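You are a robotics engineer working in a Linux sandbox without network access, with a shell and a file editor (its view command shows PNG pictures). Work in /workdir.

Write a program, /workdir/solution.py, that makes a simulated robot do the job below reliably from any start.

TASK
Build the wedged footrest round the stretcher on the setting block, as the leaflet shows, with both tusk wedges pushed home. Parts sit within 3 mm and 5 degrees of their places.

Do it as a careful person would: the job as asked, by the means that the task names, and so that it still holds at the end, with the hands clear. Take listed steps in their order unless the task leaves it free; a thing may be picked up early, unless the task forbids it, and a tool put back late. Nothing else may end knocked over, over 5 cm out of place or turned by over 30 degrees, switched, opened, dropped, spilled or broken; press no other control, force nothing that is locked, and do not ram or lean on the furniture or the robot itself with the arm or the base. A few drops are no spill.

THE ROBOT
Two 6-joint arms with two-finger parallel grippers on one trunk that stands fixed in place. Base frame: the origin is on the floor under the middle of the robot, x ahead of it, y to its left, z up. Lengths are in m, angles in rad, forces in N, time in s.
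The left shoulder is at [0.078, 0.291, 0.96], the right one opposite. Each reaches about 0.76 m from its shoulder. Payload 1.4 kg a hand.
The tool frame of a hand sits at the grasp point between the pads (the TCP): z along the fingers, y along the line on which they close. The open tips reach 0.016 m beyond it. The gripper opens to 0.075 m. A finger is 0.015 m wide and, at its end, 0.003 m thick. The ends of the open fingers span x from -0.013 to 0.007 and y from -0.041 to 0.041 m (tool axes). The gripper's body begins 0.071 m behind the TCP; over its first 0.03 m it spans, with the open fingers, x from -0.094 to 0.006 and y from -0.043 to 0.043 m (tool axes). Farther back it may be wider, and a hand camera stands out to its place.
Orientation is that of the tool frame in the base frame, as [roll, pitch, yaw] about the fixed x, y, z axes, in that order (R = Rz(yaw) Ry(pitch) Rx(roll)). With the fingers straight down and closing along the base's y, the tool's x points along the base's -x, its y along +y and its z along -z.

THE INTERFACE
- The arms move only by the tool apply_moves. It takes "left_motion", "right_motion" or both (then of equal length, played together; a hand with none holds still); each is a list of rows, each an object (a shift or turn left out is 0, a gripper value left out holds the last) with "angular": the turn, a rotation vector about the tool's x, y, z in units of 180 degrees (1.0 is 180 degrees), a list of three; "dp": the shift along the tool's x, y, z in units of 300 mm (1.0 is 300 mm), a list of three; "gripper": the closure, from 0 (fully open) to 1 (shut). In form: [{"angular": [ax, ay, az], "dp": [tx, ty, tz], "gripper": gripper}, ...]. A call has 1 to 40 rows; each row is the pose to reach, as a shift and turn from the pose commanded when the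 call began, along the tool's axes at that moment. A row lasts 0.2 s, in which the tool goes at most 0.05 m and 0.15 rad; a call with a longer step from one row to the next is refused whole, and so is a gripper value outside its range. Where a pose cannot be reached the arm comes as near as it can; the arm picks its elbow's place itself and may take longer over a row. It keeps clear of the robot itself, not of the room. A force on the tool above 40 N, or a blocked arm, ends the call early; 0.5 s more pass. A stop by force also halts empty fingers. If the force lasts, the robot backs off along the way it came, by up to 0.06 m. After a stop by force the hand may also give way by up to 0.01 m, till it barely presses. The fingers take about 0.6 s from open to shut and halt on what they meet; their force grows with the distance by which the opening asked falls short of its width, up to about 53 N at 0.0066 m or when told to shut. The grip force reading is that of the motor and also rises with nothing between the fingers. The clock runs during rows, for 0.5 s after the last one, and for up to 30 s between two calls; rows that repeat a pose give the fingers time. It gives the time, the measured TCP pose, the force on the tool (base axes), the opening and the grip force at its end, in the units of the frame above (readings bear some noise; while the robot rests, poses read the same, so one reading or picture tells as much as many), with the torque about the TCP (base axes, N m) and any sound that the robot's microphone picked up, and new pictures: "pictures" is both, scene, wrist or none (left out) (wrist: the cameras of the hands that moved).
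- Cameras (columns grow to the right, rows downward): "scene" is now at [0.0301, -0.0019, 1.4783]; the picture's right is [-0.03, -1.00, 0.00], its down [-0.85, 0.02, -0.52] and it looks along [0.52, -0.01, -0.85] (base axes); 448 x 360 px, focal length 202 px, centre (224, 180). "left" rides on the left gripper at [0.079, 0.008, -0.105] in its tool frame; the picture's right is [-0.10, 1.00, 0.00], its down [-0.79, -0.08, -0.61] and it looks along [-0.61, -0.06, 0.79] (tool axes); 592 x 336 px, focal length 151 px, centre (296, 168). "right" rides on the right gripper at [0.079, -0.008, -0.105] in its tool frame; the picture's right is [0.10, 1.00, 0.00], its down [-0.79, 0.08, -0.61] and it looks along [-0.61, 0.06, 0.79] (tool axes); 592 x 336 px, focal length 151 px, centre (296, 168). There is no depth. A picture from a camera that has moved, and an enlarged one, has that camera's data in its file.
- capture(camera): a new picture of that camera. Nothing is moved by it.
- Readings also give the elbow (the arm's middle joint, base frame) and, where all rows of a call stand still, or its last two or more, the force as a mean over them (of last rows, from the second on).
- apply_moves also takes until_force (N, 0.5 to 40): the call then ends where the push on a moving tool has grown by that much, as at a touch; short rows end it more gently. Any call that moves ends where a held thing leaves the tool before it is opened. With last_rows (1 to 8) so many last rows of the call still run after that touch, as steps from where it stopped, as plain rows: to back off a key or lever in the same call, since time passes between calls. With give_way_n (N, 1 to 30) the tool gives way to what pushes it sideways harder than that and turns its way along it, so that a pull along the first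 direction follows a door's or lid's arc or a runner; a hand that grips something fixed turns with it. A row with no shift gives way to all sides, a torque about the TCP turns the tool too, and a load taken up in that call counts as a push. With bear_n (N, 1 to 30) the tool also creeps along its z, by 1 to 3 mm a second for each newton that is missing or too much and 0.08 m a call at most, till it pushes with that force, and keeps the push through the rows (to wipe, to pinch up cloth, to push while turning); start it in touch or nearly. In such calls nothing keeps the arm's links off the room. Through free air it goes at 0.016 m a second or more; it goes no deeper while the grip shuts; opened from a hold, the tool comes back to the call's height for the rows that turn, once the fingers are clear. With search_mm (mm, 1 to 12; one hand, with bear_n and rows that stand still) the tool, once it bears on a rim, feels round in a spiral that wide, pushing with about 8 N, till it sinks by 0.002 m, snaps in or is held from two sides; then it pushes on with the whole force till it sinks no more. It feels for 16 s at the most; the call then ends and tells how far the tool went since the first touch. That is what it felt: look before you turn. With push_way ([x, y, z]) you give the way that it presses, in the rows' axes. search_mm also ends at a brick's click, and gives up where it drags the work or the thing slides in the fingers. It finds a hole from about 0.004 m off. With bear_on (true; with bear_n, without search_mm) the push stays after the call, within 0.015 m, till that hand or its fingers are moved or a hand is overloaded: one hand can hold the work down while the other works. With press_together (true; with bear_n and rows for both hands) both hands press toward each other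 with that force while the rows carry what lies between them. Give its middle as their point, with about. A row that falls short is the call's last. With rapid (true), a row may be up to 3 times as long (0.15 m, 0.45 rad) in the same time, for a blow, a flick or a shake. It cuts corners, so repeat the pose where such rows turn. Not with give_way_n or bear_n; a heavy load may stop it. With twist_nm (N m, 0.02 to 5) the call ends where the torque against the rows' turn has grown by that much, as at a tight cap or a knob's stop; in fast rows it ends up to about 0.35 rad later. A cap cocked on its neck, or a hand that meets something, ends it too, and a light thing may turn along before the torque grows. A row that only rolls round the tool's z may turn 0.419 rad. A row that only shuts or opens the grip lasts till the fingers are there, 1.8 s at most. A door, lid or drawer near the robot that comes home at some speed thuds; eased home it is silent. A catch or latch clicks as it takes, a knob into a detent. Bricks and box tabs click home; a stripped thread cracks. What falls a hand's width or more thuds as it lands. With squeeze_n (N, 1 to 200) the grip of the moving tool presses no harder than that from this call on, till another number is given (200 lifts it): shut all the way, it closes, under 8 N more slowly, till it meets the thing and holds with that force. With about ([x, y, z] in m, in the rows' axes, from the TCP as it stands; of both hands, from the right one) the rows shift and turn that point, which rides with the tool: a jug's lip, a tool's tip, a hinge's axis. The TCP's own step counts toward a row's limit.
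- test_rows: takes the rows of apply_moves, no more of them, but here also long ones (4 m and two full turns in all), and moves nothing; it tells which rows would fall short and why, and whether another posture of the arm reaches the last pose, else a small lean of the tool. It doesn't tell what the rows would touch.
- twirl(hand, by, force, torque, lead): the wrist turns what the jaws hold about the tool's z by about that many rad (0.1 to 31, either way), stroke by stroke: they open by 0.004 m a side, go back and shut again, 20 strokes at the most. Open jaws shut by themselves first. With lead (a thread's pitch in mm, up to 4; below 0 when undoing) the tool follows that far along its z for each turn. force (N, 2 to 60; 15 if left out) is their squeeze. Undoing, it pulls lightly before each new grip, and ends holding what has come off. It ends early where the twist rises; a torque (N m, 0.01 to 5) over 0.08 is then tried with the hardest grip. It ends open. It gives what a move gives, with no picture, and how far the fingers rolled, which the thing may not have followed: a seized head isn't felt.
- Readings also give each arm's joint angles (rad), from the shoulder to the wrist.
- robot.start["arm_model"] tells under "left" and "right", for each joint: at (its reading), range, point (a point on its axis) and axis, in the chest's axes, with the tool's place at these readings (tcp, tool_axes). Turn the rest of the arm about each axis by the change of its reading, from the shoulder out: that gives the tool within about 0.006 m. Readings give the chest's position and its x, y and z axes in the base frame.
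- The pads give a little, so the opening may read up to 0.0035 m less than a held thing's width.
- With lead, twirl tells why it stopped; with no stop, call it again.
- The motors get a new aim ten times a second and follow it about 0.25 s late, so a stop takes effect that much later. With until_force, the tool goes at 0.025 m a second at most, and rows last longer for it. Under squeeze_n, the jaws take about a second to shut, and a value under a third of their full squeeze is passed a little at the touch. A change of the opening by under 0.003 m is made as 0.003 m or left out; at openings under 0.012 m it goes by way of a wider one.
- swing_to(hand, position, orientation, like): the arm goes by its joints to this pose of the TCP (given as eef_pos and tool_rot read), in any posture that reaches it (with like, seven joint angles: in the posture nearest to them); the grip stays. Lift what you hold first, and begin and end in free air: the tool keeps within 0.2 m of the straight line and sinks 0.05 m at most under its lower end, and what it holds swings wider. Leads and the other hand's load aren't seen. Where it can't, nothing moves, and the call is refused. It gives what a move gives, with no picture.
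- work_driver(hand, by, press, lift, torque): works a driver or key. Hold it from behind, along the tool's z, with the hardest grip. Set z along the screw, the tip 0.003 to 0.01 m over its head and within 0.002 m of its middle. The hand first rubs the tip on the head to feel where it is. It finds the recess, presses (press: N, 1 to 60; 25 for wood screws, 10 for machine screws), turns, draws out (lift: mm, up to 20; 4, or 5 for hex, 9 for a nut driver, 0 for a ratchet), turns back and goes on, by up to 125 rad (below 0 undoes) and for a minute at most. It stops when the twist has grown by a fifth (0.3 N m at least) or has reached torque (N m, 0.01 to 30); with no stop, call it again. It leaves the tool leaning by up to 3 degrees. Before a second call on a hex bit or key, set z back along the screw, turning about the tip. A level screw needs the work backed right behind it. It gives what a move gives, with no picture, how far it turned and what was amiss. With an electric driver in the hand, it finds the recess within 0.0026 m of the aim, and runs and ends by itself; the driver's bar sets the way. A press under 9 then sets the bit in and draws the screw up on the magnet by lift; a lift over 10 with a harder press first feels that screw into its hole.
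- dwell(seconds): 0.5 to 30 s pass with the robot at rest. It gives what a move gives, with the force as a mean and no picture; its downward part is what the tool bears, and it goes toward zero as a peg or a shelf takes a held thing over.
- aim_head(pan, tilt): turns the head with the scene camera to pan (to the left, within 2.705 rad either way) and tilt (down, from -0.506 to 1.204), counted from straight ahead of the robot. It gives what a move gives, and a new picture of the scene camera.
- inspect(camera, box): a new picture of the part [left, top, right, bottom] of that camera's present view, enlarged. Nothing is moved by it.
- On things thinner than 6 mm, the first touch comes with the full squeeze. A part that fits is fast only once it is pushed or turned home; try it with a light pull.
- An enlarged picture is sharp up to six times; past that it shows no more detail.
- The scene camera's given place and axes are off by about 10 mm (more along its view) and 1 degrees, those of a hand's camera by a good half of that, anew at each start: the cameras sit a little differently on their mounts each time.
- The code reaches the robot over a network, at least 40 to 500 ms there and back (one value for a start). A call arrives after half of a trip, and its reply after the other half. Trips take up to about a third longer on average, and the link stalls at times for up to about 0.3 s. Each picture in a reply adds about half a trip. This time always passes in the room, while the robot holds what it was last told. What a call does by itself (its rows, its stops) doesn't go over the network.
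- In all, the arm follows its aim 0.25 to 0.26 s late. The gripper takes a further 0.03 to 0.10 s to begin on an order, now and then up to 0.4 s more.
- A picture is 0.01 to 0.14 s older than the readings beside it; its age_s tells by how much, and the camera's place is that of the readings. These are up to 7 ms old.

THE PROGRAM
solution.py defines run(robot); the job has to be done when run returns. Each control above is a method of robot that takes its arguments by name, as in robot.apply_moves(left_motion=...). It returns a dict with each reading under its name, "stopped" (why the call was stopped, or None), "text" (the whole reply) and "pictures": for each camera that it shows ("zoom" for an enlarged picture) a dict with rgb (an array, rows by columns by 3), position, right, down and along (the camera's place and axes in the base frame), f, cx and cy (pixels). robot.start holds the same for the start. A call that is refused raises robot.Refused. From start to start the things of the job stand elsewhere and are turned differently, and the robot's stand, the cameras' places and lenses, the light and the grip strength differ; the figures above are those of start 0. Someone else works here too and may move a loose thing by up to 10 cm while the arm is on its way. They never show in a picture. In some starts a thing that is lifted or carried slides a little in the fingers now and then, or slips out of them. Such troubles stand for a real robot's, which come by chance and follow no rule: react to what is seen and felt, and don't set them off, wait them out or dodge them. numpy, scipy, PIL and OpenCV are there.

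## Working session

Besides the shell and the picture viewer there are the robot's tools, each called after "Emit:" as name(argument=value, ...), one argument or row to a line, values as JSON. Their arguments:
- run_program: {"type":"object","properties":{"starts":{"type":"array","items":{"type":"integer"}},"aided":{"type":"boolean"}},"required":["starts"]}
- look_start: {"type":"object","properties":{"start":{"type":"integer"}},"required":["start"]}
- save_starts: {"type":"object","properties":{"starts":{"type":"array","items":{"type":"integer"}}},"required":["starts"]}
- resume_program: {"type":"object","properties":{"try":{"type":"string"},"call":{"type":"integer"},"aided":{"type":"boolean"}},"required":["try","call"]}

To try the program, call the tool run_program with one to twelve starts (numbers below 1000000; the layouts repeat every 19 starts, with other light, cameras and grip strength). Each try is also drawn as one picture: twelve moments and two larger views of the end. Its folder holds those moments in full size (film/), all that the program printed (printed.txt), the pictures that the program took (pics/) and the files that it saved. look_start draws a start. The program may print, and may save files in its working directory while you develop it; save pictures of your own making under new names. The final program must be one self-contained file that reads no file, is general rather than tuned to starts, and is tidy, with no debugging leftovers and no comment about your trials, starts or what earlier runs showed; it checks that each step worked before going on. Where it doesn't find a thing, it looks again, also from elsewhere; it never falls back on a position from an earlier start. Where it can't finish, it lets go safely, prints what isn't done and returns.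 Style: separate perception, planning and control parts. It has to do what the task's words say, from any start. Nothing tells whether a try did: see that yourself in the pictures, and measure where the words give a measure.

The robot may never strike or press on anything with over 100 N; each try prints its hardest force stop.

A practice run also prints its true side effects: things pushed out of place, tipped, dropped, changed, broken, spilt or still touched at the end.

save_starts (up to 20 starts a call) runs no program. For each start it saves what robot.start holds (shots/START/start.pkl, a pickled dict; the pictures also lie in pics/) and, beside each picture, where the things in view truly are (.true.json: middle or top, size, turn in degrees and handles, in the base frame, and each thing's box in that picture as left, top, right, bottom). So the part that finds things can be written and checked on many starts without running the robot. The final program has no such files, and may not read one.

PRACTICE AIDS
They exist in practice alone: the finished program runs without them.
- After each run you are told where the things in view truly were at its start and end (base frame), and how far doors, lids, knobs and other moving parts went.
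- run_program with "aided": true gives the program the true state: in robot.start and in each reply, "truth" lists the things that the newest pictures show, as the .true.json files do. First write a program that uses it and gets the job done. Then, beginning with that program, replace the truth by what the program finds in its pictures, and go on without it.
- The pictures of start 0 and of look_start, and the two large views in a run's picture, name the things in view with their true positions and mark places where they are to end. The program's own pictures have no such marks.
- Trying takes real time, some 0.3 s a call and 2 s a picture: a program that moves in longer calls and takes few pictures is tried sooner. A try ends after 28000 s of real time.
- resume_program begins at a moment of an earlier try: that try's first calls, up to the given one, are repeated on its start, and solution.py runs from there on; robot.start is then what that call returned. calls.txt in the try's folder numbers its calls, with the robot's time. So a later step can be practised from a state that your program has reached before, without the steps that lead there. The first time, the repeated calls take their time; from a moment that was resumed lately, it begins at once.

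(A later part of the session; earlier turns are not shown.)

```bash
cd /workdir; wc -l src/*; grep -E '<<|FAIL' /tmp/p3.txt | head -30; pgrep -af t42; cat dev/sm.sh; ls runs | tail -20
```

```text
    98 src/a_math.py
    98 src/b_shape.py
    24 src/c_hand.py
   116 src/c_parts.py
    37 src/c_parts0.py
   342 src/d_fit.py
   207 src/e_survey.py
    89 src/k_kin.py
   241 src/l_arm.py
   276 src/m_eyes.py
   421 src/p_plan.py
   440 src/r_skill.py
   185 src/s_job.py
  2574 total
layout 12 real 3 lL40 lR30 wR50 wL-20 <<c0.42>> rR50/L9 rL30 pR40 pL40 pR20 pL20 tR50/L6 tL30 247s
layout 12 real 8 lL40 lR30 wR50 wL-20 <<c0.42>> rR50/L9 rL30 pR40 pL40 pR20 pL20 tR50/L6 tL40 139s
layout 12 real 22 lL40 lR30 wR50 wL-20 <<c0.42>> rR50/L9 rR30 pR40 pL40 pR20 pL20 tL50/L4 tL40 104s
layout 12 real 24 lL40 lR30 wR50 wL-20 <<c0.65>> rR50/L9 rL30 pR40 pL40 pR20 pL20 tL50/L4 tL40 75s
layout 17 real 12 lL20 lR50 wR60 wL-10 <<c0.65>> rL40/L9/T24 rR50 pL50 pL30 pR30 pL20 tL40/L6 tL30 75s
layout 17 real 24 lL20 lR50 wR60 wL-10 <<c0.65>> rL50/L9/T24 rR50 pL50 pL30 pR30 pL20 tL50/L4 tL30 59s
layout 17 real 27 lL20 lR40 wR50 wL-10 <<c0.65>> rL50/L9/T18 rR40 pR40 pL30 pR30 pL20 tL50/L4 tL30 67s
layout 0 real 1 lL30 lR30 wR-30 wL-10 <<c0.42>> rL50/L6 rR30 pR40 pL40 pR20 pL30 tL50/L4 tL30 73s
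layout 0 real 3 lL30 lR30 wR50 wL50 <<c0.42>> rR50/L9 rR30 pR40 pL40 pR20 pL30 tR50/L6 tL30 113s
layout 0 real 8 lL30 lR30 wR50 wL50 <<c0.42>> rR50/L9 rR30 pR40 pL40 pR20 pL30 tR50/L6 tL40 113s
for d in runs/$1_start*; do echo "$d: $(grep -c FITTED $d/dbg.txt) fitted, $(tail -n1 $d/dbg.txt)"; grep -E 'Trouble|Error|LOST|Not done|>> (shift|press)' $d/dbg.txt | cut -c1-200; done
028_start114
028_start115
028_start116
028_start118
029_start117
029_start121
029_start122
029_start123
029_start124
029_start125
029_start126
029_start127
030_start128
030_start129
030_start130
030_start131
030_start132
030_start133
030_start134
030_start135
```

```bash
cd /workdir; cat src/r_skill.py
```

```text
# ======================================================================================
# Control: taking, carrying and seating parts
# ======================================================================================

class Skills:
    PECKS = np.array([(0, 0), (0, 0), (0, 0.9), (0, -0.9), (0.9, 0), (-0.9, 0), (0, 0), (1.2, 1.5), (-1.2, -1.5)]) * MM

    def __init__(self, rig, bench, eyes, planner):
        self.rig, self.bench, self.eyes, self.planner = rig, bench, eyes, planner

    def go(self, arm, tool, opening=None):
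        route = self.planner.route(arm, tool, max(arm.opening, opening or 0))
        self.rig.travel({arm: route}, opening)

    def go_over(self, arm, tool, height, opening=None, top=TRAVEL_HEIGHT):
        """To the upper end of the way that leads down to the tool pose. The other hand makes room if it can."""
        other = self.rig.other(arm)
        if other.held is None:
            self.park(other)
        self.go(arm, self.planner.climb(arm, tool, [height * Z], top)[-1], opening)

    @staticmethod
    def resting_pose(arm):
        reading = pose((0.15, arm.sign * 0.55, 1.0), hand_turn(arm.sign * 60 * DEG, 0))
        return arm.frames(arm.chain.solve(reading)[0])[6]

    def is_parked(self, arm):
        return np.linalg.norm(difference(self.resting_pose(arm), arm.hand.world)[:3]) < 0.05

    def park(self, arm):
        if not self.is_parked(arm):
            self.go(arm, self.resting_pose(arm))

    def orient(self, arm):
        """Learn roughly how the arm's readings are off, by looking straight down on the parts."""
        for across, yaw, tilt in ((0.28, -70, -15), (0.2, 0, 0)):
            self.go(arm, pose((0.33, arm.sign * across, 0.95), hand_turn(arm.sign * yaw * DEG, tilt * DEG)))
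            self.eyes.look(arm, corners_of(*self.bench.parts))
        self.park(arm)

    def visit(self, arm, tool, task):
        """Do a task with the arm's camera at this lookout."""
        self.go(arm, tool, FULL_OPENING)
        self.eyes.look(arm, corners_of(*(part for part in self.bench.parts if part.world[2, 3] > 0)))
        result = task(arm)
        self.park(arm)
        return result

    def seek(self, part):
        """Find a part that may have been moved or may have fallen.

        The likeliest spot on the maps is looked at closely from two sides. If the part isn't there, a hand's camera
        adds a map of what the scene camera doesn't see.
        """
        bench, eyes, table = self.bench, self.eyes, self.bench.table
        known = [thing for thing in bench.things() if not any(thing.rides_on(other) for other in bench.parts if other.doubted)]
        things, maps = known + bench.with_riders(part), [table]
        part.attach(None)
        hints = [(part.kind.proper, home.world) for home in bench.homes(part)]
        if part not in bench.missing():
            hints += [(part.kind, shifted(part.local, free_fall(apply(part.local, part.shape.skin), known)))]
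        part.become(part.kind.proper)
        part.local = NOWHERE
        hidden = self.planner.lookouts(table.points(TABLE)[table.covered(bench.parts, TABLE)][::23], 4)
        for lookout in itertools.chain([None], hidden):
            if lookout:
                maps.append(self.visit(*lookout, eyes.map_table))
            if part.kind not in IN_HOLDER:
                find_parts(maps, [part], things)
            guesses = [(part.kind, part.local), *hints, *guesses_for(maps, part.kind, known)]
            if contest(maps[-1].tiles, part, guesses, things)[0] > 0:
                spot, middle, part.local = corners_of(part), part.local[:3, 3], NOWHERE
                near = [guess for guess in guesses if np.linalg.norm(guess[1][:3, 3] - middle) < 50 * MM]

                def close_view(arm):
                    return eyes.kept(eyes.view_of(arm, spot, 15))

                views = [close_view(None), self.visit(*next(self.planner.lookouts(spot, 1)), close_view)]
                merit, share = contest(views, part, near, things)
                if merit > 40 and share > Eyes.SURE:
                    bench.enter(part)
                    return
            part.become(part.kind.proper)
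            part.local = NOWHERE
        raise Trouble(f"a {part.name} is not to be seen")

    def see(self, arm, focus, close=(), **options):
        lost = self.eyes.look(arm, focus, close, **options)
        if lost is None:
            raise Trouble(f"the {arm.side} camera does not show what it should")
        for part in lost:
            part.doubted = True
        if lost:
            raise Trouble(f"the {lost[0].name} is not where it was")

    def follow(self, arm, corners):
        """Along the corners: slowly while near things, faster on the last stretch."""
        arm.lag = np.zeros(6)
        for corner in corners[:-1]:
            self.rig.move({arm: corner}, 6 * MM)
        self.rig.move({arm: corners[-1]}, 20 * MM)

    def settle(self, arm, tool, tolerance, shake=1.0):
        """To the tool pose through free air, and again till the hand is on the upright line through it."""
        for attempt in range(5):
            self.rig.move({arm: tool}, 5 * MM, shake=shake)
            error = arm.hand.world[:3, 3] - tool[:3, 3]
            if arm.miss(tool) < tolerance and abs(error[2]) < 2.5 * MM:
                break
            if np.linalg.norm(error) > (12 if attempt else 25) * MM:
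                raise Trouble(f"something is in the way of the {arm.side} hand")

    def grasp(self, move):
        """Find the part from above, go down to it and shut the fingers on it."""
        arm, part, kind = move.arm, move.part, move.part.kind
        base, planned = part.parent or part, part.world

        def tool(height=0):
            return shifted(part.world @ move.take, (height - 1.5 * MM * (kind is not kind.proper)) * Z)

        def look(doubt, close=()):
            self.see(arm, corners_of(base, part), close, doubts={base: doubt, part: doubt})
            if np.abs(corners_of(part) - apply(planned, kind.shape.box_corners())).max() > 12 * MM:
                raise Trouble(f"the {kind.name} has been moved")

        self.go_over(arm, tool(), 30 * MM, kind.opening)
        look(3)
        above = corners_of(part)[:, 2].max() - apply(tool(), 16 * MM * Z)[2]
        self.rig.move({arm: tool(above + 12 * MM)}, 15 * MM)
        look(1, [corners_of(part)] * (base is not part))
        self.settle(arm, tool(above + 6 * MM), 2 * MM, shake=0)
        for tolerance in np.array([1.5, 2.5, 3, 3]) * MM:
            self.rig.move({arm: tool()}, 5 * MM, shake=0.8)
            if max(arm.miss(tool()), abs(arm.hand.world[2, 3] - tool()[2, 3])) < tolerance:
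                break
        if arm.hand.world[2, 3] > tool(4 * MM)[2, 3]:
            raise Trouble(f"the fingers do not get down to the {kind.name}")
        self.shut(arm, part, part.kind)

    def shut(self, arm, part, kind):
        """Shut the fingers on the part, which rides in the hand from then on, flat between the pads."""
        self.rig.set_opening([arm], 0)
        if not -4.5 * MM < arm.opening - kind.width < 2 * MM:
            raise Trouble(f"the fingers missed the {kind.name}")
        part.become(kind)
        arm.origin = Frame(part.local, parent=part.parent) if isinstance(part.parent, Part) else Frame(part.world)
        part.attach(arm.hand)
        across = part.local[:3, :3] @ kind.across
        if kind is PEG:
            across = unit(Y - part.local[:3, 2] * part.local[1, 2])
        local = turned_about(part.local, np.zeros(3), np.cross(across, Y) * np.sign(across[1]))
        part.local, part.tumbled = shifted(local, -apply(local, kind.holds[0])[1] * Y), kind is not kind.proper
        arm.held = part

    def pick(self, move):
        arm, part = move.arm, move.part
        self.grasp(move)
        hanging = arm.hand.world[2, 3] - corners_of(part)[:, 2].min()
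        top = max(TRAVEL_HEIGHT, TABLE + 0.095 + hanging)
        self.follow(arm, self.planner.climb(arm, arm.hand.world, move.way_out, top)[1:])
        self.see(arm, corners_of(part))

    def stand_up(self, move, meeting, grip):
        """Lift a fallen part and pass it to the other hand, which takes it the usual way and puts it down upright."""
        giver, taker, part = move.arm, self.rig.other(move.arm), move.part

        def tool(back):
            return part.world @ inverse(part.kind.axes) @ grip @ pose(-back * Z)

        self.pick(move)
        self.go(giver, meeting @ inverse(move.take) @ inverse(part.local))
        self.see(giver, corners_of(part))
        self.go(taker, tool(BACK_OFF), part.kind.proper.opening)
        for back in (BACK_OFF, 35 * MM):
            self.settle(taker, tool(back), 2 * MM, shake=0)
            self.see(taker, corners_of(part), doubts={part: 2}, slack=2, scene=True)
        self.settle(taker, tool(25 * MM), 1.5 * MM)
        self.settle(taker, tool(0), 1.5 * MM)
        self.shut(taker, part, part.kind.proper)
        giver.held = None
        self.rig.set_opening([giver], giver.opening + 10 * MM)
        self.rig.move({giver: giver.hand.world @ pose(-BACK_OFF * Z)}, 8 * MM)
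        self.park(giver)
        self.see(taker, corners_of(part), doubts={part: 2})
        self.deliver(self.planner.plan_return(taker))

    def release(self, arms, parent=None):
        """Stop pushing, then open the fingers a little."""
        opening = max(arm.opening for arm in arms) + 8 * MM
        for arm in arms:
            arm.held.attach(parent)
            arm.held, arm.lag = None, np.zeros(6)
        self.rig.move({arm: arm.hand.world for arm in arms}, 5 * MM, HELD)
        self.rig.set_opening(arms, opening)

    def withdraw(self, arm):
        self.follow(arm, self.planner.climb(arm, arm.hand.world, [30 * MM * Z])[1:])

    def stand(self, arm, place, anchor=None):
        """Bring the held part down on the table at the place, which may be given in an anchor's axes."""
        part = arm.held
        near = [part, anchor] if anchor else [part]

        def tool(height=0):
            return shifted((anchor.world @ place if anchor else place) @ inverse(part.local), height * Z)

        self.go_over(arm, tool(), 30 * MM, top=tool(0.09)[2, 3])
        self.see(arm, corners_of(*near))
        self.rig.move({arm: tool(16 * MM)}, 10 * MM)
        self.see(arm, corners_of(*near), scene=bool(anchor))
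        self.settle(arm, tool(5 * MM), 1.2 * MM)
        for _ in range(4):
            self.rig.move({arm: tool(-2 * MM)}, 3 * MM, shake=0.8)
            if arm.hand.world[2, 3] < tool(1 * MM)[2, 3]:
                break

    def leave_on_table(self, arm):
        part = arm.held
        self.release([arm])
        part.local = upright((*part.local[:2, 3], part.kind.lies_at), yaw_of(part.local))
        self.withdraw(arm)

    def deliver(self, move):
        if move.base:
            self.insert(move)
        else:
            self.stand(move.arm, move.goal)
            self.leave_on_table(move.arm)
            self.see(move.arm, corners_of(move.part), doubts={move.part: 3})

    def retire(self, arm):
        """Whatever went before: leave the arm parked, with nothing in its hand."""
        part = arm.held
        if part:
            self.rig.set_opening([arm], 0)
        if part and arm.opening < part.kind.width - 4.5 * MM:
            part.attach(None)
            arm.held, part.doubted = None, True
        elif part and self.bench.is_engaged(part):
            self.release([arm], self.bench.stretcher)
        elif part and corners_of(part)[:, 2].min() < TABLE + 7 * MM:
            self.leave_on_table(arm)
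        elif not part and arm.opening > 3 * MM and not self.is_parked(arm):
            self.rig.set_opening([arm], min(arm.opening + 6 * MM, FULL_OPENING))
        if arm.held or arm.hand.world[2, 3] < TRAVEL_HEIGHT - 10 * MM:
            self.withdraw(arm)
        if arm.held:
            self.deliver(self.planner.plan_return(arm))
        self.park(arm)

    def give_up(self, arm):
        """Leave the hand empty and clear. If all else fails, set what it holds on whatever is right below."""
        try:
            self.retire(arm)
        except Trouble:
            with contextlib.suppress(Trouble):
                if arm.held:
                    points = np.vstack([apply(thing.world, thing.shape.skin) for thing in (arm.held, *arm.grip_parts())])
                    below = [thing for thing in self.bench.things() if not thing.rides_on(arm.hand)]
                    self.rig.move({arm: shifted(arm.hand.world, free_fall(points, below))}, 4 * MM)
            with contextlib.suppress(Trouble):
                if arm.held:
                    arm.held.doubted = True
                    self.release([arm])
                self.withdraw(arm)
                self.park(arm)

    def leg_tool(self, arm, seat, out):
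        """The tool pose with the held leg so far out from its seat."""
        return self.bench.stretcher.world @ shifted(seat, np.sign(seat[0, 3]) * out * X) @ inverse(arm.held.local)

    def leg_error(self, arm, seat):
        """How far the held leg is from its seat: outward, across and upward."""
        error = apply(inverse(self.bench.stretcher.world), arm.held.world[:3, 3]) - seat[:3, 3]
        return error * (np.sign(seat[0, 3]), 1, 1)

    def slide(self, tools, squeeze=0, free=LEVEL):
        """Move legs that stand on the table, bearing on it lightly and toward the stretcher's middle."""
        middle = self.bench.stretcher.world[:3, 3]
        forces = {arm: -0.7 * Z + squeeze * unit((middle - arm.held.world[:3, 3]) * (1, 1, 0)) for arm in tools}
        for arm, tool in tools.items():
            if arm.hand.world[2, 3] > tool[2, 3] + 1 * MM:
                arm.lag[2] = max(arm.lag[2] - 1.5 * MM, -8 * MM)
        self.rig.move(tools, 3 * MM, free, forces, shake=1)

    def thread_leg(self, arm, seat):
        """Stand the held leg before the tenon and slide it over the tenon's end."""
        stretcher, leg = self.bench.stretcher, arm.held
        if leg is self.bench.occupant((LEG, np.sign(seat[0, 3]), 0)):
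            if self.leg_error(arm, seat)[0] < 47 * MM:
                return
        else:
            self.stand(arm, shifted(seat, np.sign(seat[0, 3]) * LEG_RUN * X), stretcher)
        for _ in range(5):
            self.slide({arm: self.leg_tool(arm, seat, 56 * MM)})
            self.see(arm, corners_of(leg, stretcher), slack=1.5, scene=True)
            for _ in range(5):
                _, across, up = self.leg_error(arm, seat)
                if abs(across) < 0.7 * MM and up < 1 * MM:
                    break
                self.slide({arm: self.leg_tool(arm, seat, 55 * MM)})
            if self.leg_error(arm, seat)[2] > 2.5 * MM:
                raise Trouble("something is under a leg")
            for out in (50, 45, 40):
                self.slide({arm: self.leg_tool(arm, seat, out * MM)})
            self.see(arm, corners_of(leg, stretcher), doubts={stretcher: 4}, slack=1.5, scene=True)
            if self.leg_error(arm, seat)[0] < 47 * MM:
                return
            arm.lag[:2] = 0
        raise Trouble("a leg does not go on its tenon")

    def close_legs(self, seats):
        """Both hands slide their legs up to the shoulders and leave the stretcher in the middle of its block."""
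        stretcher, block = self.bench.stretcher, self.bench.block.world
        legs, ends = [arm.held for arm in seats], np.sign([seat[0, 3] for seat in seats.values()])
        axis, astray = block[:3, 0], np.zeros(2)

        def tools(out):
            drift = apply(inverse(block), stretcher.world[:3, 3])[0]
            return {arm: shifted(self.leg_tool(arm, seat, out), -(drift + offset) * axis)
                    for (arm, seat), offset in zip(seats.items(), astray)}

        def measure():
            places = self.eyes.along_block(legs)
            astray[:] = places - [apply(inverse(block), leg.world[:3, 3])[0] for leg in legs]
            return places * ends - abs(place_of(LEG, 1)[0, 3])

        for out in np.array([28, 16, 7]) * MM:
            if any(self.leg_error(arm, seat)[0] > out for arm, seat in seats.items()):
                self.slide(tools(out))
        for arm in seats:
            self.see(arm, corners_of(arm.held, stretcher), doubts={stretcher: 4}, slack=1.5, scene=True)
        measure()
        self.slide(tools(3 * MM))
        for attempt in range(6):
            for _ in range(2):
                self.slide(tools(0), 2 + 0.5 * attempt)
                common = np.mean([arm.lag[:3] @ axis for arm in seats])
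                for arm in seats:
                    arm.lag[:3] += (common - arm.lag[:3] @ axis) * axis
            outs = measure()
            if outs.sum() < 1.5 * MM and np.ptp(outs) < 1.8 * MM:
                break
        for arm in seats:
            self.see(arm, corners_of(arm.held, stretcher), doubts={stretcher: 4}, slack=2, scene=True)
        self.release(list(seats), stretcher)
        for arm in seats:
            self.withdraw(arm)
            self.see(arm, corners_of(*legs), doubts={leg: 3 for leg in legs}, scene=True)

    def sink(self, arm, tool, gate, beside, look):
        """Lower the held part through the opening at the gate's height. If it lands on the rim, try anew."""
        for attempt, offset in enumerate(self.PECKS + beside):
            self.settle(arm, tool(gate + 4 * MM, beside), 0.9 * MM)
            if attempt % 2 == 0:
                look()
            if arm.miss(tool(gate + 4 * MM, offset)) > 0.9 * MM:
                self.settle(arm, tool(gate + 4 * MM, offset), 0.9 * MM)
            for depth, shake in ((8, 1), (12, 1.6)):
                self.rig.move({arm: tool(gate - depth * MM, offset)}, 2.5 * MM, 0.5 * LEVEL, shake=shake)
                if arm.hand.world[2, 3] < tool(gate - 4.5 * MM)[2, 3]:
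                    return
        raise Trouble(f"the {arm.held.name} does not go into its seat")

    def drive(self, arm, seat, tool, look):
        """Bear down on the part in the seat, harder and harder, till it is home."""
        for force in (2.5, 3.7, 5, 6.5, 8.5, 11) if seat[0] is WEDGE else (3, 7, 12):
            self.rig.move({arm: tool(0)}, 6 * MM, 0.5 * LEVEL, {arm: -force * Z}, shake=0.6)
            look(slack=1.5)
            if self.bench.height_in(seat) < 0.7 * MM:
                break

    def recentre(self, arm):
        """If the footrest has crept along its block, draw it back by the held part, which sits in it."""
        stretcher, axis = self.bench.stretcher, self.bench.block.world[:3, 0]
        astray = self.eyes.along_block([stretcher])[0]
        way = -np.sign(astray)
        tool = shifted(arm.hand.world, -astray * axis)
        for force in np.arange(1, 7, 0.3) if abs(astray) > 1.4 * MM else ():
            self.rig.move({arm: tool}, 5 * MM, HELD, {arm: way * force * axis}, shake=0.8)
            if way * self.eyes.along_block([stretcher])[0] > -0.7 * MM:
                break

    def insert(self, move):
        """Lower the held part into its seat, let go of it and see that it is down.

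        A rail first straddles the legs beside their notches, which sets it right lengthwise.
        """
        arm, part, kind, base, place = move.arm, move.part, move.part.kind, move.base, move.place
        pivot = place[:3, 3] + (move.gates[0] + kind.shape.low[2]) * Z
        lean = move.lean @ base.world[:3, :3]

        def tool(height, offset=(0, 0)):
            raised = turned_about(shifted(place, np.r_[offset, height]), pivot, lean)
            entry = self.bench.entry(move.seat, height) if move.seat else np.zeros(6)
            return base.world @ stepped(raised, entry) @ inverse(part.local)

        def look(**options):
            site = apply(base.world @ place, kind.shape.box_corners())
            close = [np.vstack([site, corners_of(part)])] * (kind in (WEDGE, PEG))
            self.see(arm, corners_of(part, *self.bench.with_riders(base)), close, **{"scene": True, **options})

        self.go_over(arm, shifted(tool(move.drop), move.aside), move.gates[0] - move.drop + 14 * MM)
        look(scene=False)
        self.rig.move({arm: shifted(tool(move.gates[0] + 12 * MM), move.aside)}, 6 * MM)
        for gate in move.gates:
            self.sink(arm, tool, gate, (0, 0 if gate == move.gates[-1] else -4 * MM), look)
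        self.rig.move({arm: tool(move.drop or -4 * MM)}, 4 * MM, 0.5 * LEVEL, shake=1)
        if kind is WEDGE and move.seat and not move.drop:
            self.drive(arm, move.seat, tool, look)
        if kind in (RAIL, TREAD) and move.seat[2] < 0:
            self.recentre(arm)
        self.release([arm], base)
        part.local = place
        self.withdraw(arm)
        look(doubts={part: 3, base: 2})

    def press(self, seat, arm, stance):
        """Push down with the shut fingertips on the part in the seat. The stance is the tool's pose on it."""
        part = self.bench.occupant(seat)

        def tool(height):
            return shifted(part.world @ stance, height * Z)

        def look(**options):
            self.see(arm, corners_of(part, *self.bench.fitted(LEG)), [corners_of(part)], doubts={part: 2}, **options)

        self.go_over(arm, tool(0), 30 * MM, 0)
        look()
        self.settle(arm, tool(22 * MM), 2 * MM, shake=0)
        look(scene=True)
        if self.bench.height_in(seat) > 1 * MM:
            self.settle(arm, tool(5 * MM), 1.2 * MM)
            self.rig.move({arm: tool(-5 * MM)}, 3 * MM, 0.5 * LEVEL, shake=1)
            self.drive(arm, seat, tool, look)
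            self.rig.move({arm: tool(0)}, 8 * MM, HELD)
        self.withdraw(arm)
        look(scene=True)
```

```bash
cd /workdir; kill 18144; cat src/l_arm.py src/m_eyes.py
```

```text
# ======================================================================================
# Control: the soft arms
# ======================================================================================

FULL_OPENING = 75 * MM
POINTING_DOWN = np.diag([-1.0, 1.0, -1.0])
FREE, LEVEL, HELD = np.ones(6), np.array([1, 1, 0, 1, 1, 1]), np.zeros(6)


def hand_turn(yaw, tilt):
    """Fingers down and closing across the yaw; a positive tilt lowers the camera's side of the hand."""
    return rotation(yaw * Z) @ rotation(-tilt * Y) @ POINTING_DOWN


class Trouble(Exception):
    """A step did not go as planned."""


class NoWay(Trouble):
    """A step can't be planned within the margins."""


class Arm:
    """An arm's readings, its command, and where its hand truly is.

    The readings are off in a way that the pictures reveal bit by bit. The state that describes it holds
    six joint offsets, a shift and a lean of the arm's foot, and a shift and a turn of the tool.
    """

    STATE_MEAN = np.r_[np.zeros(6), 7 * MM, 0, -2 * MM, np.zeros(8)]
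    STATE_SPREAD = np.r_[np.array([1.0, 1.2, 1.2, 2.0, 1.6, 3.5]) * DEG, np.array([12, 11, 4]) * MM,
                         np.array([0.3, 0.5]) * DEG, np.array([1.5, 1.0, 2.0]) * MM, np.full(3, 0.4 * DEG)]
    SAG = np.array([0, 1.1, 0.5, 3.3, 7.5, 0]) * DEG
    STIFFNESS = np.array([80, 80, 80, 14, 12, 12])
    SHAKE = np.array([9, 16, -13, 14, 12, 10]) * 1e-3
    HAND_MIDDLE = np.array([-0.035, 0, -0.09, 1])

    def __init__(self, start, side):
        self.side, self.sign = side, 1 if side == "left" else -1
        self.chain = Chain(start, side)
        self.state, self.covariance = self.STATE_MEAN.copy(), np.diag(self.STATE_SPREAD ** 2)
        self.given_mount = inverse(self.chain.start_tool) @ camera_pose(start["pictures"][side])
        self.hand = Frame(np.eye(4), PALM)
        self.camera = Frame(self.given_mount, CAMERA, self.hand)
        self.fingers = {sign: Frame(np.eye(4), shape, self.hand) for sign, shape in FINGERS.items()}
        self.links = [Frame(np.eye(4), shape) for shape in (UPPER_ARM, FOREARM, WRIST)]
        self.rest, self.rest_place, self.lag = np.zeros(6), np.zeros(3), np.zeros(6)
        self.held, self.origin = None, None
        self.read(start)
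        self.command, self.anchored = self.reading, False

    def read(self, reply):
        turn = Rotation.from_euler("xyz", reply[self.side + "_tool_rot"]).as_matrix()
        self.opening = reply[self.side + "_grip_width"]
        self.force = np.array(reply[self.side + "_wrist_force"])
        self.sense(pose(reply[self.side + "_eef_pos"], turn))

    def sense(self, reading):
        self.reading, self.angles = reading, self.chain.solve(reading)[0]
        frames = self.frames(self.angles)
        if np.linalg.norm(frames[6, :3, 3] - self.rest_place) > 0.08:
            self.rest = np.zeros(6)
        self.hand.local = stepped(frames[6], self.rest)
        for link, frame in zip(self.links, frames[1:]):
            link.local = frame
        for sign, finger in self.fingers.items():
            finger.local = pose(sign * self.opening / 2 * Y)

    @contextlib.contextmanager
    def imagined(self, angles):
        kept = self.reading, self.rest
        self.sense(self.chain.tool(angles))
        yield
        self.rest = kept[1]
        self.sense(kept[0])

    def grip_parts(self):
        return [self.hand, *self.fingers.values()]

    def all_parts(self):
        return [*self.grip_parts(), self.camera, *self.links]

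    def sag(self, angles):
        points, axes, tool = self.chain.joint_axes(angles)
        return -self.SAG * np.cross(axes, (tool @ self.HAND_MIDDLE)[..., None, :3] - points)[..., 2]

    def errors(self, state):
        """What the state does to the arm's foot and to its tool."""
        foot = turned_about(np.eye(4), self.chain.base[:3, 3], np.r_[state[9:11], 0])
        return shifted(foot, state[6:9]), stepped(np.eye(4), state[11:])

    def frames(self, angles, state=None):
        """Where the joints and the tool truly are when the angles are read so."""
        state = self.state if state is None else state
        foot, tool = self.errors(state)
        frames = foot @ self.chain.frames(angles + state[:6] + self.sag(angles))
        frames[..., 6, :, :] = frames[..., 6, :, :] @ tool
        return frames

    def angles_for(self, tools):
        """The angles to be read when the tool truly is at these poses, and their room."""
        foot, tool = self.errors(self.state)
        true_angles, room = self.chain.solve(inverse(foot) @ tools @ inverse(tool))
        angles = true_angles - self.state[:6]
        for _ in range(2):
            angles = true_angles - self.state[:6] - self.sag(angles)
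        return angles, np.minimum(self.chain.room(angles), np.where(room < 0, room, 1))

    def expect(self, slack):
        """Put the hand where the state says; returns its spread and how that ties in with the state."""
        self.hand.local, self.rest = self.frames(self.angles)[6], np.zeros(6)
        gain = np.array([difference(self.frames(self.angles, self.state + 1e-4 * way)[6], self.hand.local)
                         for way in np.eye(len(self.state))]).T / 1e-4
        play = slack * spread(0.7, 0.16, about=-0.08 * self.hand.local[:3, 2])
        columns = np.linalg.cholesky(gain @ self.covariance @ gain.T + play @ play.T)
        return columns, np.linalg.solve(columns, gain @ self.covariance).T

    def learn(self, fit, ties):
        """Take over what a fit found out about the hand's place."""
        part, seen = fit.part_of(self.hand), self.hand.local
        if ties is not None:
            self.state = self.state + ties @ fit.state[part]
            self.covariance = self.covariance - ties @ (np.eye(6) - fit.covariance[part, part]) @ ties.T
            self.covariance += np.diag((0.015 * self.STATE_SPREAD) ** 2)
        self.rest, self.rest_place = difference(seen, self.frames(self.angles)[6]), seen[:3, 3]

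    def aim(self, tool, force=np.zeros(3)):
        """The command that brings the tool truly to this pose, while what it holds pushes with the force."""
        angles = self.angles_for(stepped(tool, -self.rest))[0]
        lever = tool[:3, :3] @ (self.held.local[:3, 3] if self.held else 16 * MM * Z)
        force = force + (self.held.kind.weight * Z if self.held else 0)
        angles = angles + self.chain.jacobian(angles).T @ np.r_[force, np.cross(lever, force)] / self.STIFFNESS
        return self.within_reach(stepped(self.chain.tool(angles), self.lag))

    def within_reach(self, command):
        low, high = self.chain.ranges.T
        return self.chain.tool(np.clip(self.chain.solve(command)[0], low + 0.02, high - 0.02))

    def miss(self, tool):
        """How far sideways the fingertips, or the lower corners of what they hold, are from their aim."""
        points = apply(self.held.local, self.held.shape.box_corners()[::2]) if self.held else np.array([16 * MM * Z])
        return np.linalg.norm((apply(tool, points) - apply(self.hand.world, points))[:, :2], axis=1).max()


class Rig:
    """The link to the robot. Poses handed to it are true ones unless they are called commands."""

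    ROWS, FADE = 40, 5

    def __init__(self, robot):
        self.robot = robot
        self.arms, self.trunk = [Arm(robot.start, side) for side in ("left", "right")], Frame(np.eye(4), TRUNK)

    def other(self, arm):
        return self.arms[arm is self.arms[0]]

    def call(self, name, **arguments):
        try:
            reply = getattr(self.robot, name)(**arguments)
        except self.robot.Refused as refusal:
            raise Trouble(f"{name} was refused: {refusal}") from refusal
        if "left_eef_pos" in reply:
            for arm in self.arms:
                arm.read(reply)
        return reply

    def anchor(self, arm):
        """Make the command known exactly, by giving it once as a whole pose."""
        arm.command = arm.within_reach(arm.command)
        like = np.zeros(7)
        like[Chain.READINGS] = (arm.chain.solve(arm.command)[0] - arm.chain.zeros) * arm.chain.signs
        self.call("swing_to", hand=arm.side, position=arm.command[:3, 3].tolist(), like=like.tolist(),
                  orientation=Rotation.from_matrix(arm.command[:3, :3]).as_euler("xyz").tolist())
        arm.anchored = True

    def play(self, commands, opening=None, **options):
        """Run the arms through their lists of commands, one to a row."""
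        count = max(map(len, commands.values()))
        for first in range(0, count, self.ROWS):
            motions = {}
            for arm, way in commands.items():
                way = (list(way) + [way[-1]] * count)[first:min(first + self.ROWS, count)]
                steps = inverse(arm.command) @ np.array(way)
                motions[arm.side + "_motion"] = [
                    {"dp": (step[:3, 3] / 0.3).tolist(), "angular": (rotation_vector(step[:3, :3]) / np.pi).tolist(),
                     **({} if opening is None else {"gripper": float(np.clip(1 - opening / FULL_OPENING, 0, 1))})}
                    for step in steps]
            reply = self.call("apply_moves", **motions, **options)
            short = "out of reach" in reply["text"]
            for arm, way in commands.items():
                arm.command = way[min(first + self.ROWS, len(way)) - 1]
                if reply["stopped"] or short:
                    arm.command, arm.anchored = arm.reading, False
            if reply["stopped"] or short:
                raise Trouble(reply["stopped"] or "the arm fell short of its aim")

    def set_opening(self, arms, opening):
        self.play({arm: [arm.command] * 2 for arm in arms}, opening)

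    def glide(self, commands, stride, shake=0.0):
        """Straight to the commands, by stride (m) a row at most.

        A shake of the joints, which dies away at the end, keeps their friction from bending the way.
        """
        steps = [difference(command, arm.command) for arm, command in commands.items()]
        count = int(max(max(np.linalg.norm(step[:3]) / stride, np.linalg.norm(step[3:]) / min(0.1, 6 * stride))
                        for step in steps)) + 1
        sizes = np.r_[np.ones(count), np.linspace(1, 0.3, self.FADE), 0] if shake else np.zeros(count + 1)
        offsets = np.outer(shake * sizes * (-1) ** np.arange(len(sizes)), Arm.SHAKE)
        ways = {arm: between(arm.command, command, count) + [command] * (len(sizes) - count)
                for arm, command in commands.items()}
        self.play({arm: arm.chain.tool(arm.chain.solve(np.array(way))[0] + offsets) for arm, way in ways.items()})

    def move(self, tools, stride=8 * MM, free=FREE, forces=None, shake=0.0):
        """Straight to the tool poses. Along the free axes, what an arm falls short is made up for next time."""
        self.glide({arm: arm.aim(tool, *([forces[arm]] if forces else [])) for arm, tool in tools.items()}, stride, shake)
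        limit = np.r_[np.full(3, 15 * MM), np.full(3, 3 * DEG)]
        for arm, tool in tools.items():
            arm.lag = np.clip(arm.lag + 0.6 * free * difference(tool, arm.hand.world), -limit, limit)

    def travel(self, routes, opening=None):
        """Through lists of joint angles, starting and ending gently."""
        commands = {}
        for arm, route in routes.items():
            if not arm.anchored:
                with contextlib.suppress(Trouble):
                    self.anchor(arm)
            corners = [arm.chain.solve(arm.command)[0], *route]
            fine = np.vstack([np.linspace(start, end, 30) for start, end in zip(corners, corners[1:])])
            tools = arm.chain.tool(fine)
            steps = np.array([difference(end, start) for start, end in zip(tools, tools[1:])])
            pace = np.maximum(np.linalg.norm(steps[:, :3], axis=1) / 0.044, np.linalg.norm(steps[:, 3:], axis=1) / 0.135)
            rows = np.r_[0, np.cumsum(pace + 1e-6)] * (1.0 if arm.held is None else 1.4)
            count = int(rows[-1]) + 3
            speeds = np.minimum(np.minimum(np.arange(count), np.arange(count)[::-1]) + 1, 3)
            marks = np.cumsum(speeds) / speeds.sum() * rows[-1]
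            commands[arm] = list(arm.chain.tool(np.array([np.interp(marks, rows, joint) for joint in fine.T]).T))
            arm.lag = np.zeros(6)
        self.play(commands, opening)


# ======================================================================================
# Perception: looking at the bench
# ======================================================================================

def corners_of(*things):
    return np.vstack([apply(thing.world, thing.shape.box_corners()) for thing in things])


class Bench:
    """The things on the table, as far as they are known. Fitted parts ride on the stretcher."""

    def __init__(self):
        self.stretcher, self.holder = Part(STRETCHER, NOWHERE), Part(HOLDER, NOWHERE)
        self.parts = [self.stretcher, self.holder, *(Part(kind, NOWHERE) for kind in (LEG, RAIL, TREAD) * 2),
                      *(Part(PEG, place, self.holder) for place in IN_HOLDER[PEG]),
                      *(Part(WEDGE, place, self.holder) for place in IN_HOLDER[WEDGE][:2])]
        self.block = Frame(np.eye(4), BLOCK, self.stretcher)
        self.leaflets, self.table, self.holder_home = [], None, None

    def missing(self):
        return [part for part in self.parts if part.parent is None and part.local[2, 3] < 0]

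    def free_sockets(self, part):
        """The places in the peg holder in which this peg or wedge can stand."""
        taken = [other.local[0, 3] for other in self.parts if other.parent is self.holder and other is not part]
        return [place for place in IN_HOLDER.get(part.kind.proper, ())
                if all(abs(place[0, 3] - along) > 15 * MM for along in taken)]

    def homes(self, part):
        """The frames of the sockets and seats in which the part might stand."""
        seats = [seat for seat in SEATS if seat[0] is part.kind.proper and self.occupant(seat) in (None, part)]
        return [*(Frame(place, parent=self.holder) for place in self.free_sockets(part)),
                *(Frame(place_of(*seat), parent=self.stretcher) for seat in seats)]

    def enter(self, part):
        """Note how a part rests that has just been found: in a socket or a seat, on the table, or tumbled."""
        flat = upright((*part.world[:2, 3], part.kind.lies_at), yaw_of(part.world))
        home = next((home for home in self.homes(part) if part.is_near(home.world, 4 * MM)), None)
        part.doubted, part.tumbled = False, False
        if part.kind is part.kind.proper and (home or (self.is_engaged(part) and part.world[2, 2] > 0.99)):
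            part.attach(home.parent if home else self.stretcher)
        elif part.kind is HOLDER or part.is_near(flat, 3.5 * MM):
            part.local, part.tumbled = flat, part.kind not in (HOLDER, LEG, RAIL, TREAD)
        else:
            part.tumbled = True

    def loose(self, kind):
        return [part for part in self.parts if part.kind is kind and not part.rides_on(self.stretcher)]

    def fitted(self, kind):
        return [part for part in self.parts if part.kind is kind and part.parent is self.stretcher]

    def with_riders(self, base):
        return [part for part in self.parts if part.rides_on(base)]

    def things(self):
        return [*self.parts, self.block, *self.leaflets]

    def misfit(self, part, place):
        """How far the part is off a place given in the stretcher's axes: the distance and the angle."""
        local = inverse(self.stretcher.world) @ part.world
        steps = np.array([difference(local @ symmetry, place) for symmetry in part.kind.symmetries])
        if part.kind is PEG:
            return np.linalg.norm(steps[0, :3]), np.arccos(min(1, abs(local[2, 2])))
        return np.linalg.norm(steps[0, :3]), np.linalg.norm(steps[:, 3:], axis=1).min()

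    def occupant(self, seat):
        """The part that is in this seat, well or badly, or None."""
        place = place_of(*seat)
        return next((part for part in self.parts if part.kind is seat[0]
                     and np.all(np.abs(apply(inverse(self.stretcher.world @ place), part.world[:3, 3]))
                                < np.array([52 if part.kind is LEG else 15, 12, 35]) * MM)), None)

    def height_in(self, seat):
        """How far the part in this seat stands over its place."""
        return self.stray_of(seat, place_of(*seat)[:3, 3])[2]

    def is_done(self, seat):
        part = self.occupant(seat)
        if part is None or part.parent is not self.stretcher:
            return False
        sunk = min(self.height_in(seat), 0) if part.kind is WEDGE else 0
        distance, angle = self.misfit(part, shifted(place_of(*seat), sunk * Z))
        return distance < 2.5 * MM and angle < 5 * DEG

    def is_engaged(self, part):
        """Whether the part is some way down in a seat."""
        return any(self.occupant(seat) is part and self.height_in(seat) < part.kind.gates[-1] - 5 * MM for seat in SEATS)

    def open_seats(self, kind=None):
        return [seat for seat in SEATS if kind in (None, seat[0]) and not self.is_done(seat)]

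    def stray_of(self, seat, point):
        """How far a point of the part in this seat is from where it belongs, in the stretcher's axes."""
        place, part = place_of(*seat), self.occupant(seat)
        if part is None:
            raise Trouble(f"a {seat[0].name} has left its place")
        local = inverse(self.stretcher.world) @ part.world
        local = max(local @ part.kind.symmetries, key=lambda local: np.trace(inverse(place) @ local))
        return apply(local @ inverse(place), point) - point

    def entry(self, seat, height):
        """The step from a part's place to where it best meets the parts that take it, as these really stand."""
        kind, end, side = seat
        if kind is WEDGE:
            gap = end * self.stray_of((LEG, end, 0), np.array([end * 110, 0, 10]) * MM)[0]
            return np.r_[end * (gap + 4.2 * MM * np.clip(height / kind.gates[0], 0, 1)) / 2, np.zeros(5)]
        ends = [end] if end else SIGNS
        across, up = {PEG: (35, 61), RAIL: (52.5, 61), TREAD: (35, 79)}[kind]
        strays = np.array([self.stray_of((PEG, at, side) if kind is TREAD else (LEG, at, 0),
                                         np.array([at * 100, side * across, up]) * MM) for at in ends])
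        return np.r_[strays[:, :2].mean(axis=0), 0, 0, 0, (strays[0, 1] - strays[-1, 1]) / 0.2]


class Eyes:
    """Takes pictures and corrects, by them, where the hands and the parts are thought to be."""

    SURE, FEW = 0.8, 8

    def __init__(self, rig, bench):
        self.rig, self.bench = rig, bench
        self.samples = dict(rig.robot.start["pictures"])
        self.head = Frame(camera_pose(self.samples["scene"]))

    def enlarge(self, name, centre, zoom):
        """A picture of the named camera, enlarged round a pixel of its whole view."""
        whole = np.array(self.samples[name]["rgb"].shape[1::-1])
        size = np.round(whole / np.clip(zoom, 1, 6))
        corner = np.round(np.clip(np.array(centre) - size / 2, 0, whole - size))
        box = [int(value) for value in (*corner, *(corner + size))]
        return self.rig.call("inspect", camera=name, box=box)["pictures"]["zoom"]

    def view_of(self, arm, points, border=12):
        """A view that holds the points, through the arm's camera or, with no arm, the scene camera."""
        name, camera = ("scene", self.head) if arm is None else (arm.side, arm.camera)
        whole = View(self.samples[name], camera)
        pixels = np.clip(whole.project(points)[0], 0, whole.size)
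        zoom = (whole.size / (np.ptp(pixels, axis=0) + 2 * border)).min()
        return self.view_at(arm, (pixels.min(axis=0) + pixels.max(axis=0)) / 2, zoom)

    def view_at(self, arm, centre, zoom):
        screens = [frame for other in self.rig.arms for frame in (other.grip_parts() if other is arm else other.all_parts())]
        if arm is None:
            return View(self.enlarge("scene", centre, zoom), self.head, screens)
        return View(self.enlarge(arm.side, centre, zoom), arm.camera, [*screens, self.rig.trunk])

    def calibrate(self, arm):
        """Find how the hand's camera sits, from the open fingers."""
        view = View(self.enlarge(arm.side, (296, 200), 2), arm.camera)
        Fit([view], arm.fingers.values(), {arm.camera: spread(6, 0.6)}).explore([arm.camera]).refine()

    def aim_head(self):
        self.samples["scene"] = self.rig.call("aim_head", pan=0.0, tilt=1.05)["pictures"]["scene"]
        self.head.local = camera_pose(self.samples["scene"])

    def map_table(self, arm=None):
        """A map of the table through the scene camera or through an arm's camera."""
        if arm is None:
            tiles = [self.view_of(None, np.array(list(itertools.product(xs, (y, y + 0.33), (TABLE, 0.8)))), 3)
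                     for xs in ((0.15, 0.46), (0.46, 0.8)) for y in (-0.66, -0.33, 0, 0.33)]
        else:
            tiles = [self.view_at(arm, centre, 2) for centre in itertools.product((148, 444), (84, 252))]
        return TableMap(self.kept(self.view_at(arm, (0, 0), 1)), [self.kept(tile) for tile in tiles])

    def kept(self, view):
        """The view, made fit for use after the arms have moved on."""
        view.screens = [Frame(screen.world, screen.shape) for screen in view.screens]
        view.camera = self.head if view.camera is self.head else Frame(view.camera.world)
        return view

    def level_head(self, table):
        """All parts lie flat on the table, which tells the scene camera's true height and tilt."""
        unknowns = {part: spread((15, 15, 0), (0, 0, 1.5)) for part in self.bench.parts if part.parent is None}
        for _ in range(3):
            Fit(table.tiles, self.bench.parts, {**unknowns, self.head: spread((4, 4, 12), (1, 1, 0.4))}).refine((6, 4, 3))
            self.review(table, unknowns)
        return TableMap(table.whole, table.tiles)

    def review(self, table, parts):
        """Seek each part, with its riders, near its place on the map; returns those that don't show there."""
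        missing = []
        for part in parts:
            fit = Fit(table.tiles, self.bench.with_riders(part), {part: self.spread_of(part, 3)}, self.bench.things())
            share, points = fit.explore([part], 600).refine((5, 3)).support()
            if share < self.SURE and points >= self.FEW:
                fit.undo()
                missing.append(part)
        return missing

    def along_block(self, parts):
        """Where the parts are along the block, by the scene camera alone, which has not moved since the start."""
        block = self.bench.block.world
        things = [thing for part in parts for thing in self.bench.with_riders(part)]
        unknowns = {part: spread((3, 1.5, 0.5), 0.4, (part.local @ inverse(part.world) @ block)[:3, :3]) for part in parts}
        fit = Fit([self.view_of(None, corners_of(*things), 4)], things, unknowns, self.bench.things())
        for part in parts:
            fit.explore([part])
        fit.refine()
        places = np.array([apply(inverse(block), part.world[:3, 3])[0] for part in parts])
        self.last = fit
        fit.undo()
        return places

    def spread_of(self, part, loose=1.0):
        """How far the part may be from where it is thought to be."""
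        if part.tumbled:
            return any_way(part, 1.5 * loose)
        if part.kind is STRETCHER:
            return spread((1.5 * loose, loose ** 0.5, 0), (0, 0, 0.5 * loose ** 0.5), part.world[:3, :3])
        if part.parent is None:
            return loose * spread((1.5, 1.5, 0), (0, 0, 0.7 * (part.kind is not PEG)))
        if isinstance(part.parent, Part):
            turns = (1.5, 1.5, 0) if part.kind is PEG else 1.5 if part.kind is WEDGE else 0.4
            return np.hstack([spread(0.6 * np.array([loose ** 0.5, loose ** 0.5, loose]), 0), spread(0, turns) * loose ** 0.7])
        shifts, turns = (0.8 * loose, 0.3, 0.8 * loose), (0.6, 1.0 * loose, 0.4 * (part.kind is not PEG))
        return spread(shifts, turns, about=-part.local[:3, 3])

    def look(self, arm, focus, close=(), doubts=None, slack=1.0, scene=False):
        """Look through the arm's camera at the focus points, and closer at each set of close points.

        doubts tells for some parts how many times looser than usual their places are. If they don't show
        there, they are sought farther off. Returns those of them that are not found, and other parts on the
        table that are plainly gone; None if the views don't match and no part is to blame.
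        """
        doubts = {**({arm.held: 1} if arm.held else {}), **(doubts or {})}
        columns, ties = arm.expect(slack)
        unsure = np.linalg.norm(columns[:3]) > 4 * MM
        views = [self.view_of(arm, focus, 300 if unsure else 25)] + [self.view_of(None, focus, 6) for _ in range(scene)]
        parts = [part for part in self.bench.parts
                 if part in doubts or any(len(view.edges_of(part, [], 20)) > 2 for view in views)]
        fixed = {arm.hand: columns, **({self.head: spread(2, 0.1)} if scene else {})}
        fit = self.match(views, fixed, parts, doubts)
        if close:
            views += [self.view_of(arm, points) for points in close]
            fit.refine()

        def weak(least):
            return [part for part in doubts if fit.support(part)[0] < least and fit.support(part)[1] >= self.FEW]

        def better(cameras, doubts, judged):
            state = fit.state
            fit.undo()
            other = self.match(views, cameras, parts, doubts)
            if sum(other.merit(part) - fit.merit(part) - 0.08 * fit.support(part)[1] / len(judged) for part in judged) > 3:
                return other
            fit.set(state)
            return fit

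        if fit.support()[0] < self.SURE:
            fit = better({**fixed, arm.hand: 2.5 * columns}, doubts, [None])
            fixed = {frame: fit.unknowns[frame] for frame in fixed}
        for widening, enough in ((1.6, 0.95), (3, 0.92), (8, 0.87), (20, self.SURE)):
            if weak(enough):
                fit = better(fixed, {**doubts, **{part: widening * doubts[part] for part in weak(enough)}}, doubts)
        lost = weak(self.SURE - 0.1) + [part for part in parts if part.parent is None and part not in doubts
                                        and fit.support(part)[0] < 0.45 and fit.support(part)[1] > 40]
        self.last = fit
        if fit.support()[0] < 0.6:
            fit.undo()
            return lost or None
        if scene:
            self.head.local = fit.starts[self.head]
        arm.learn(fit, ties if slack <= 1 and fit.unknowns[arm.hand] is columns and not lost else None)
        return lost

    def match(self, views, cameras, parts, doubts):
        """Fit the cameras' carriers and the parts to the views."""
        unknowns = {**cameras, **{part: self.spread_of(part, doubts.get(part, 1)) for part in parts}}
        fit = Fit(views, parts, unknowns, self.bench.things())
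        fit.explore(list(cameras)[:1] + [part for part in doubts if part.parent is None and doubts[part] < 5])
        for part in doubts:
            if doubts[part] > 1 and (part.parent is not None or doubts[part] >= 5):
                fit.explore([part])
        return fit.refine()
```

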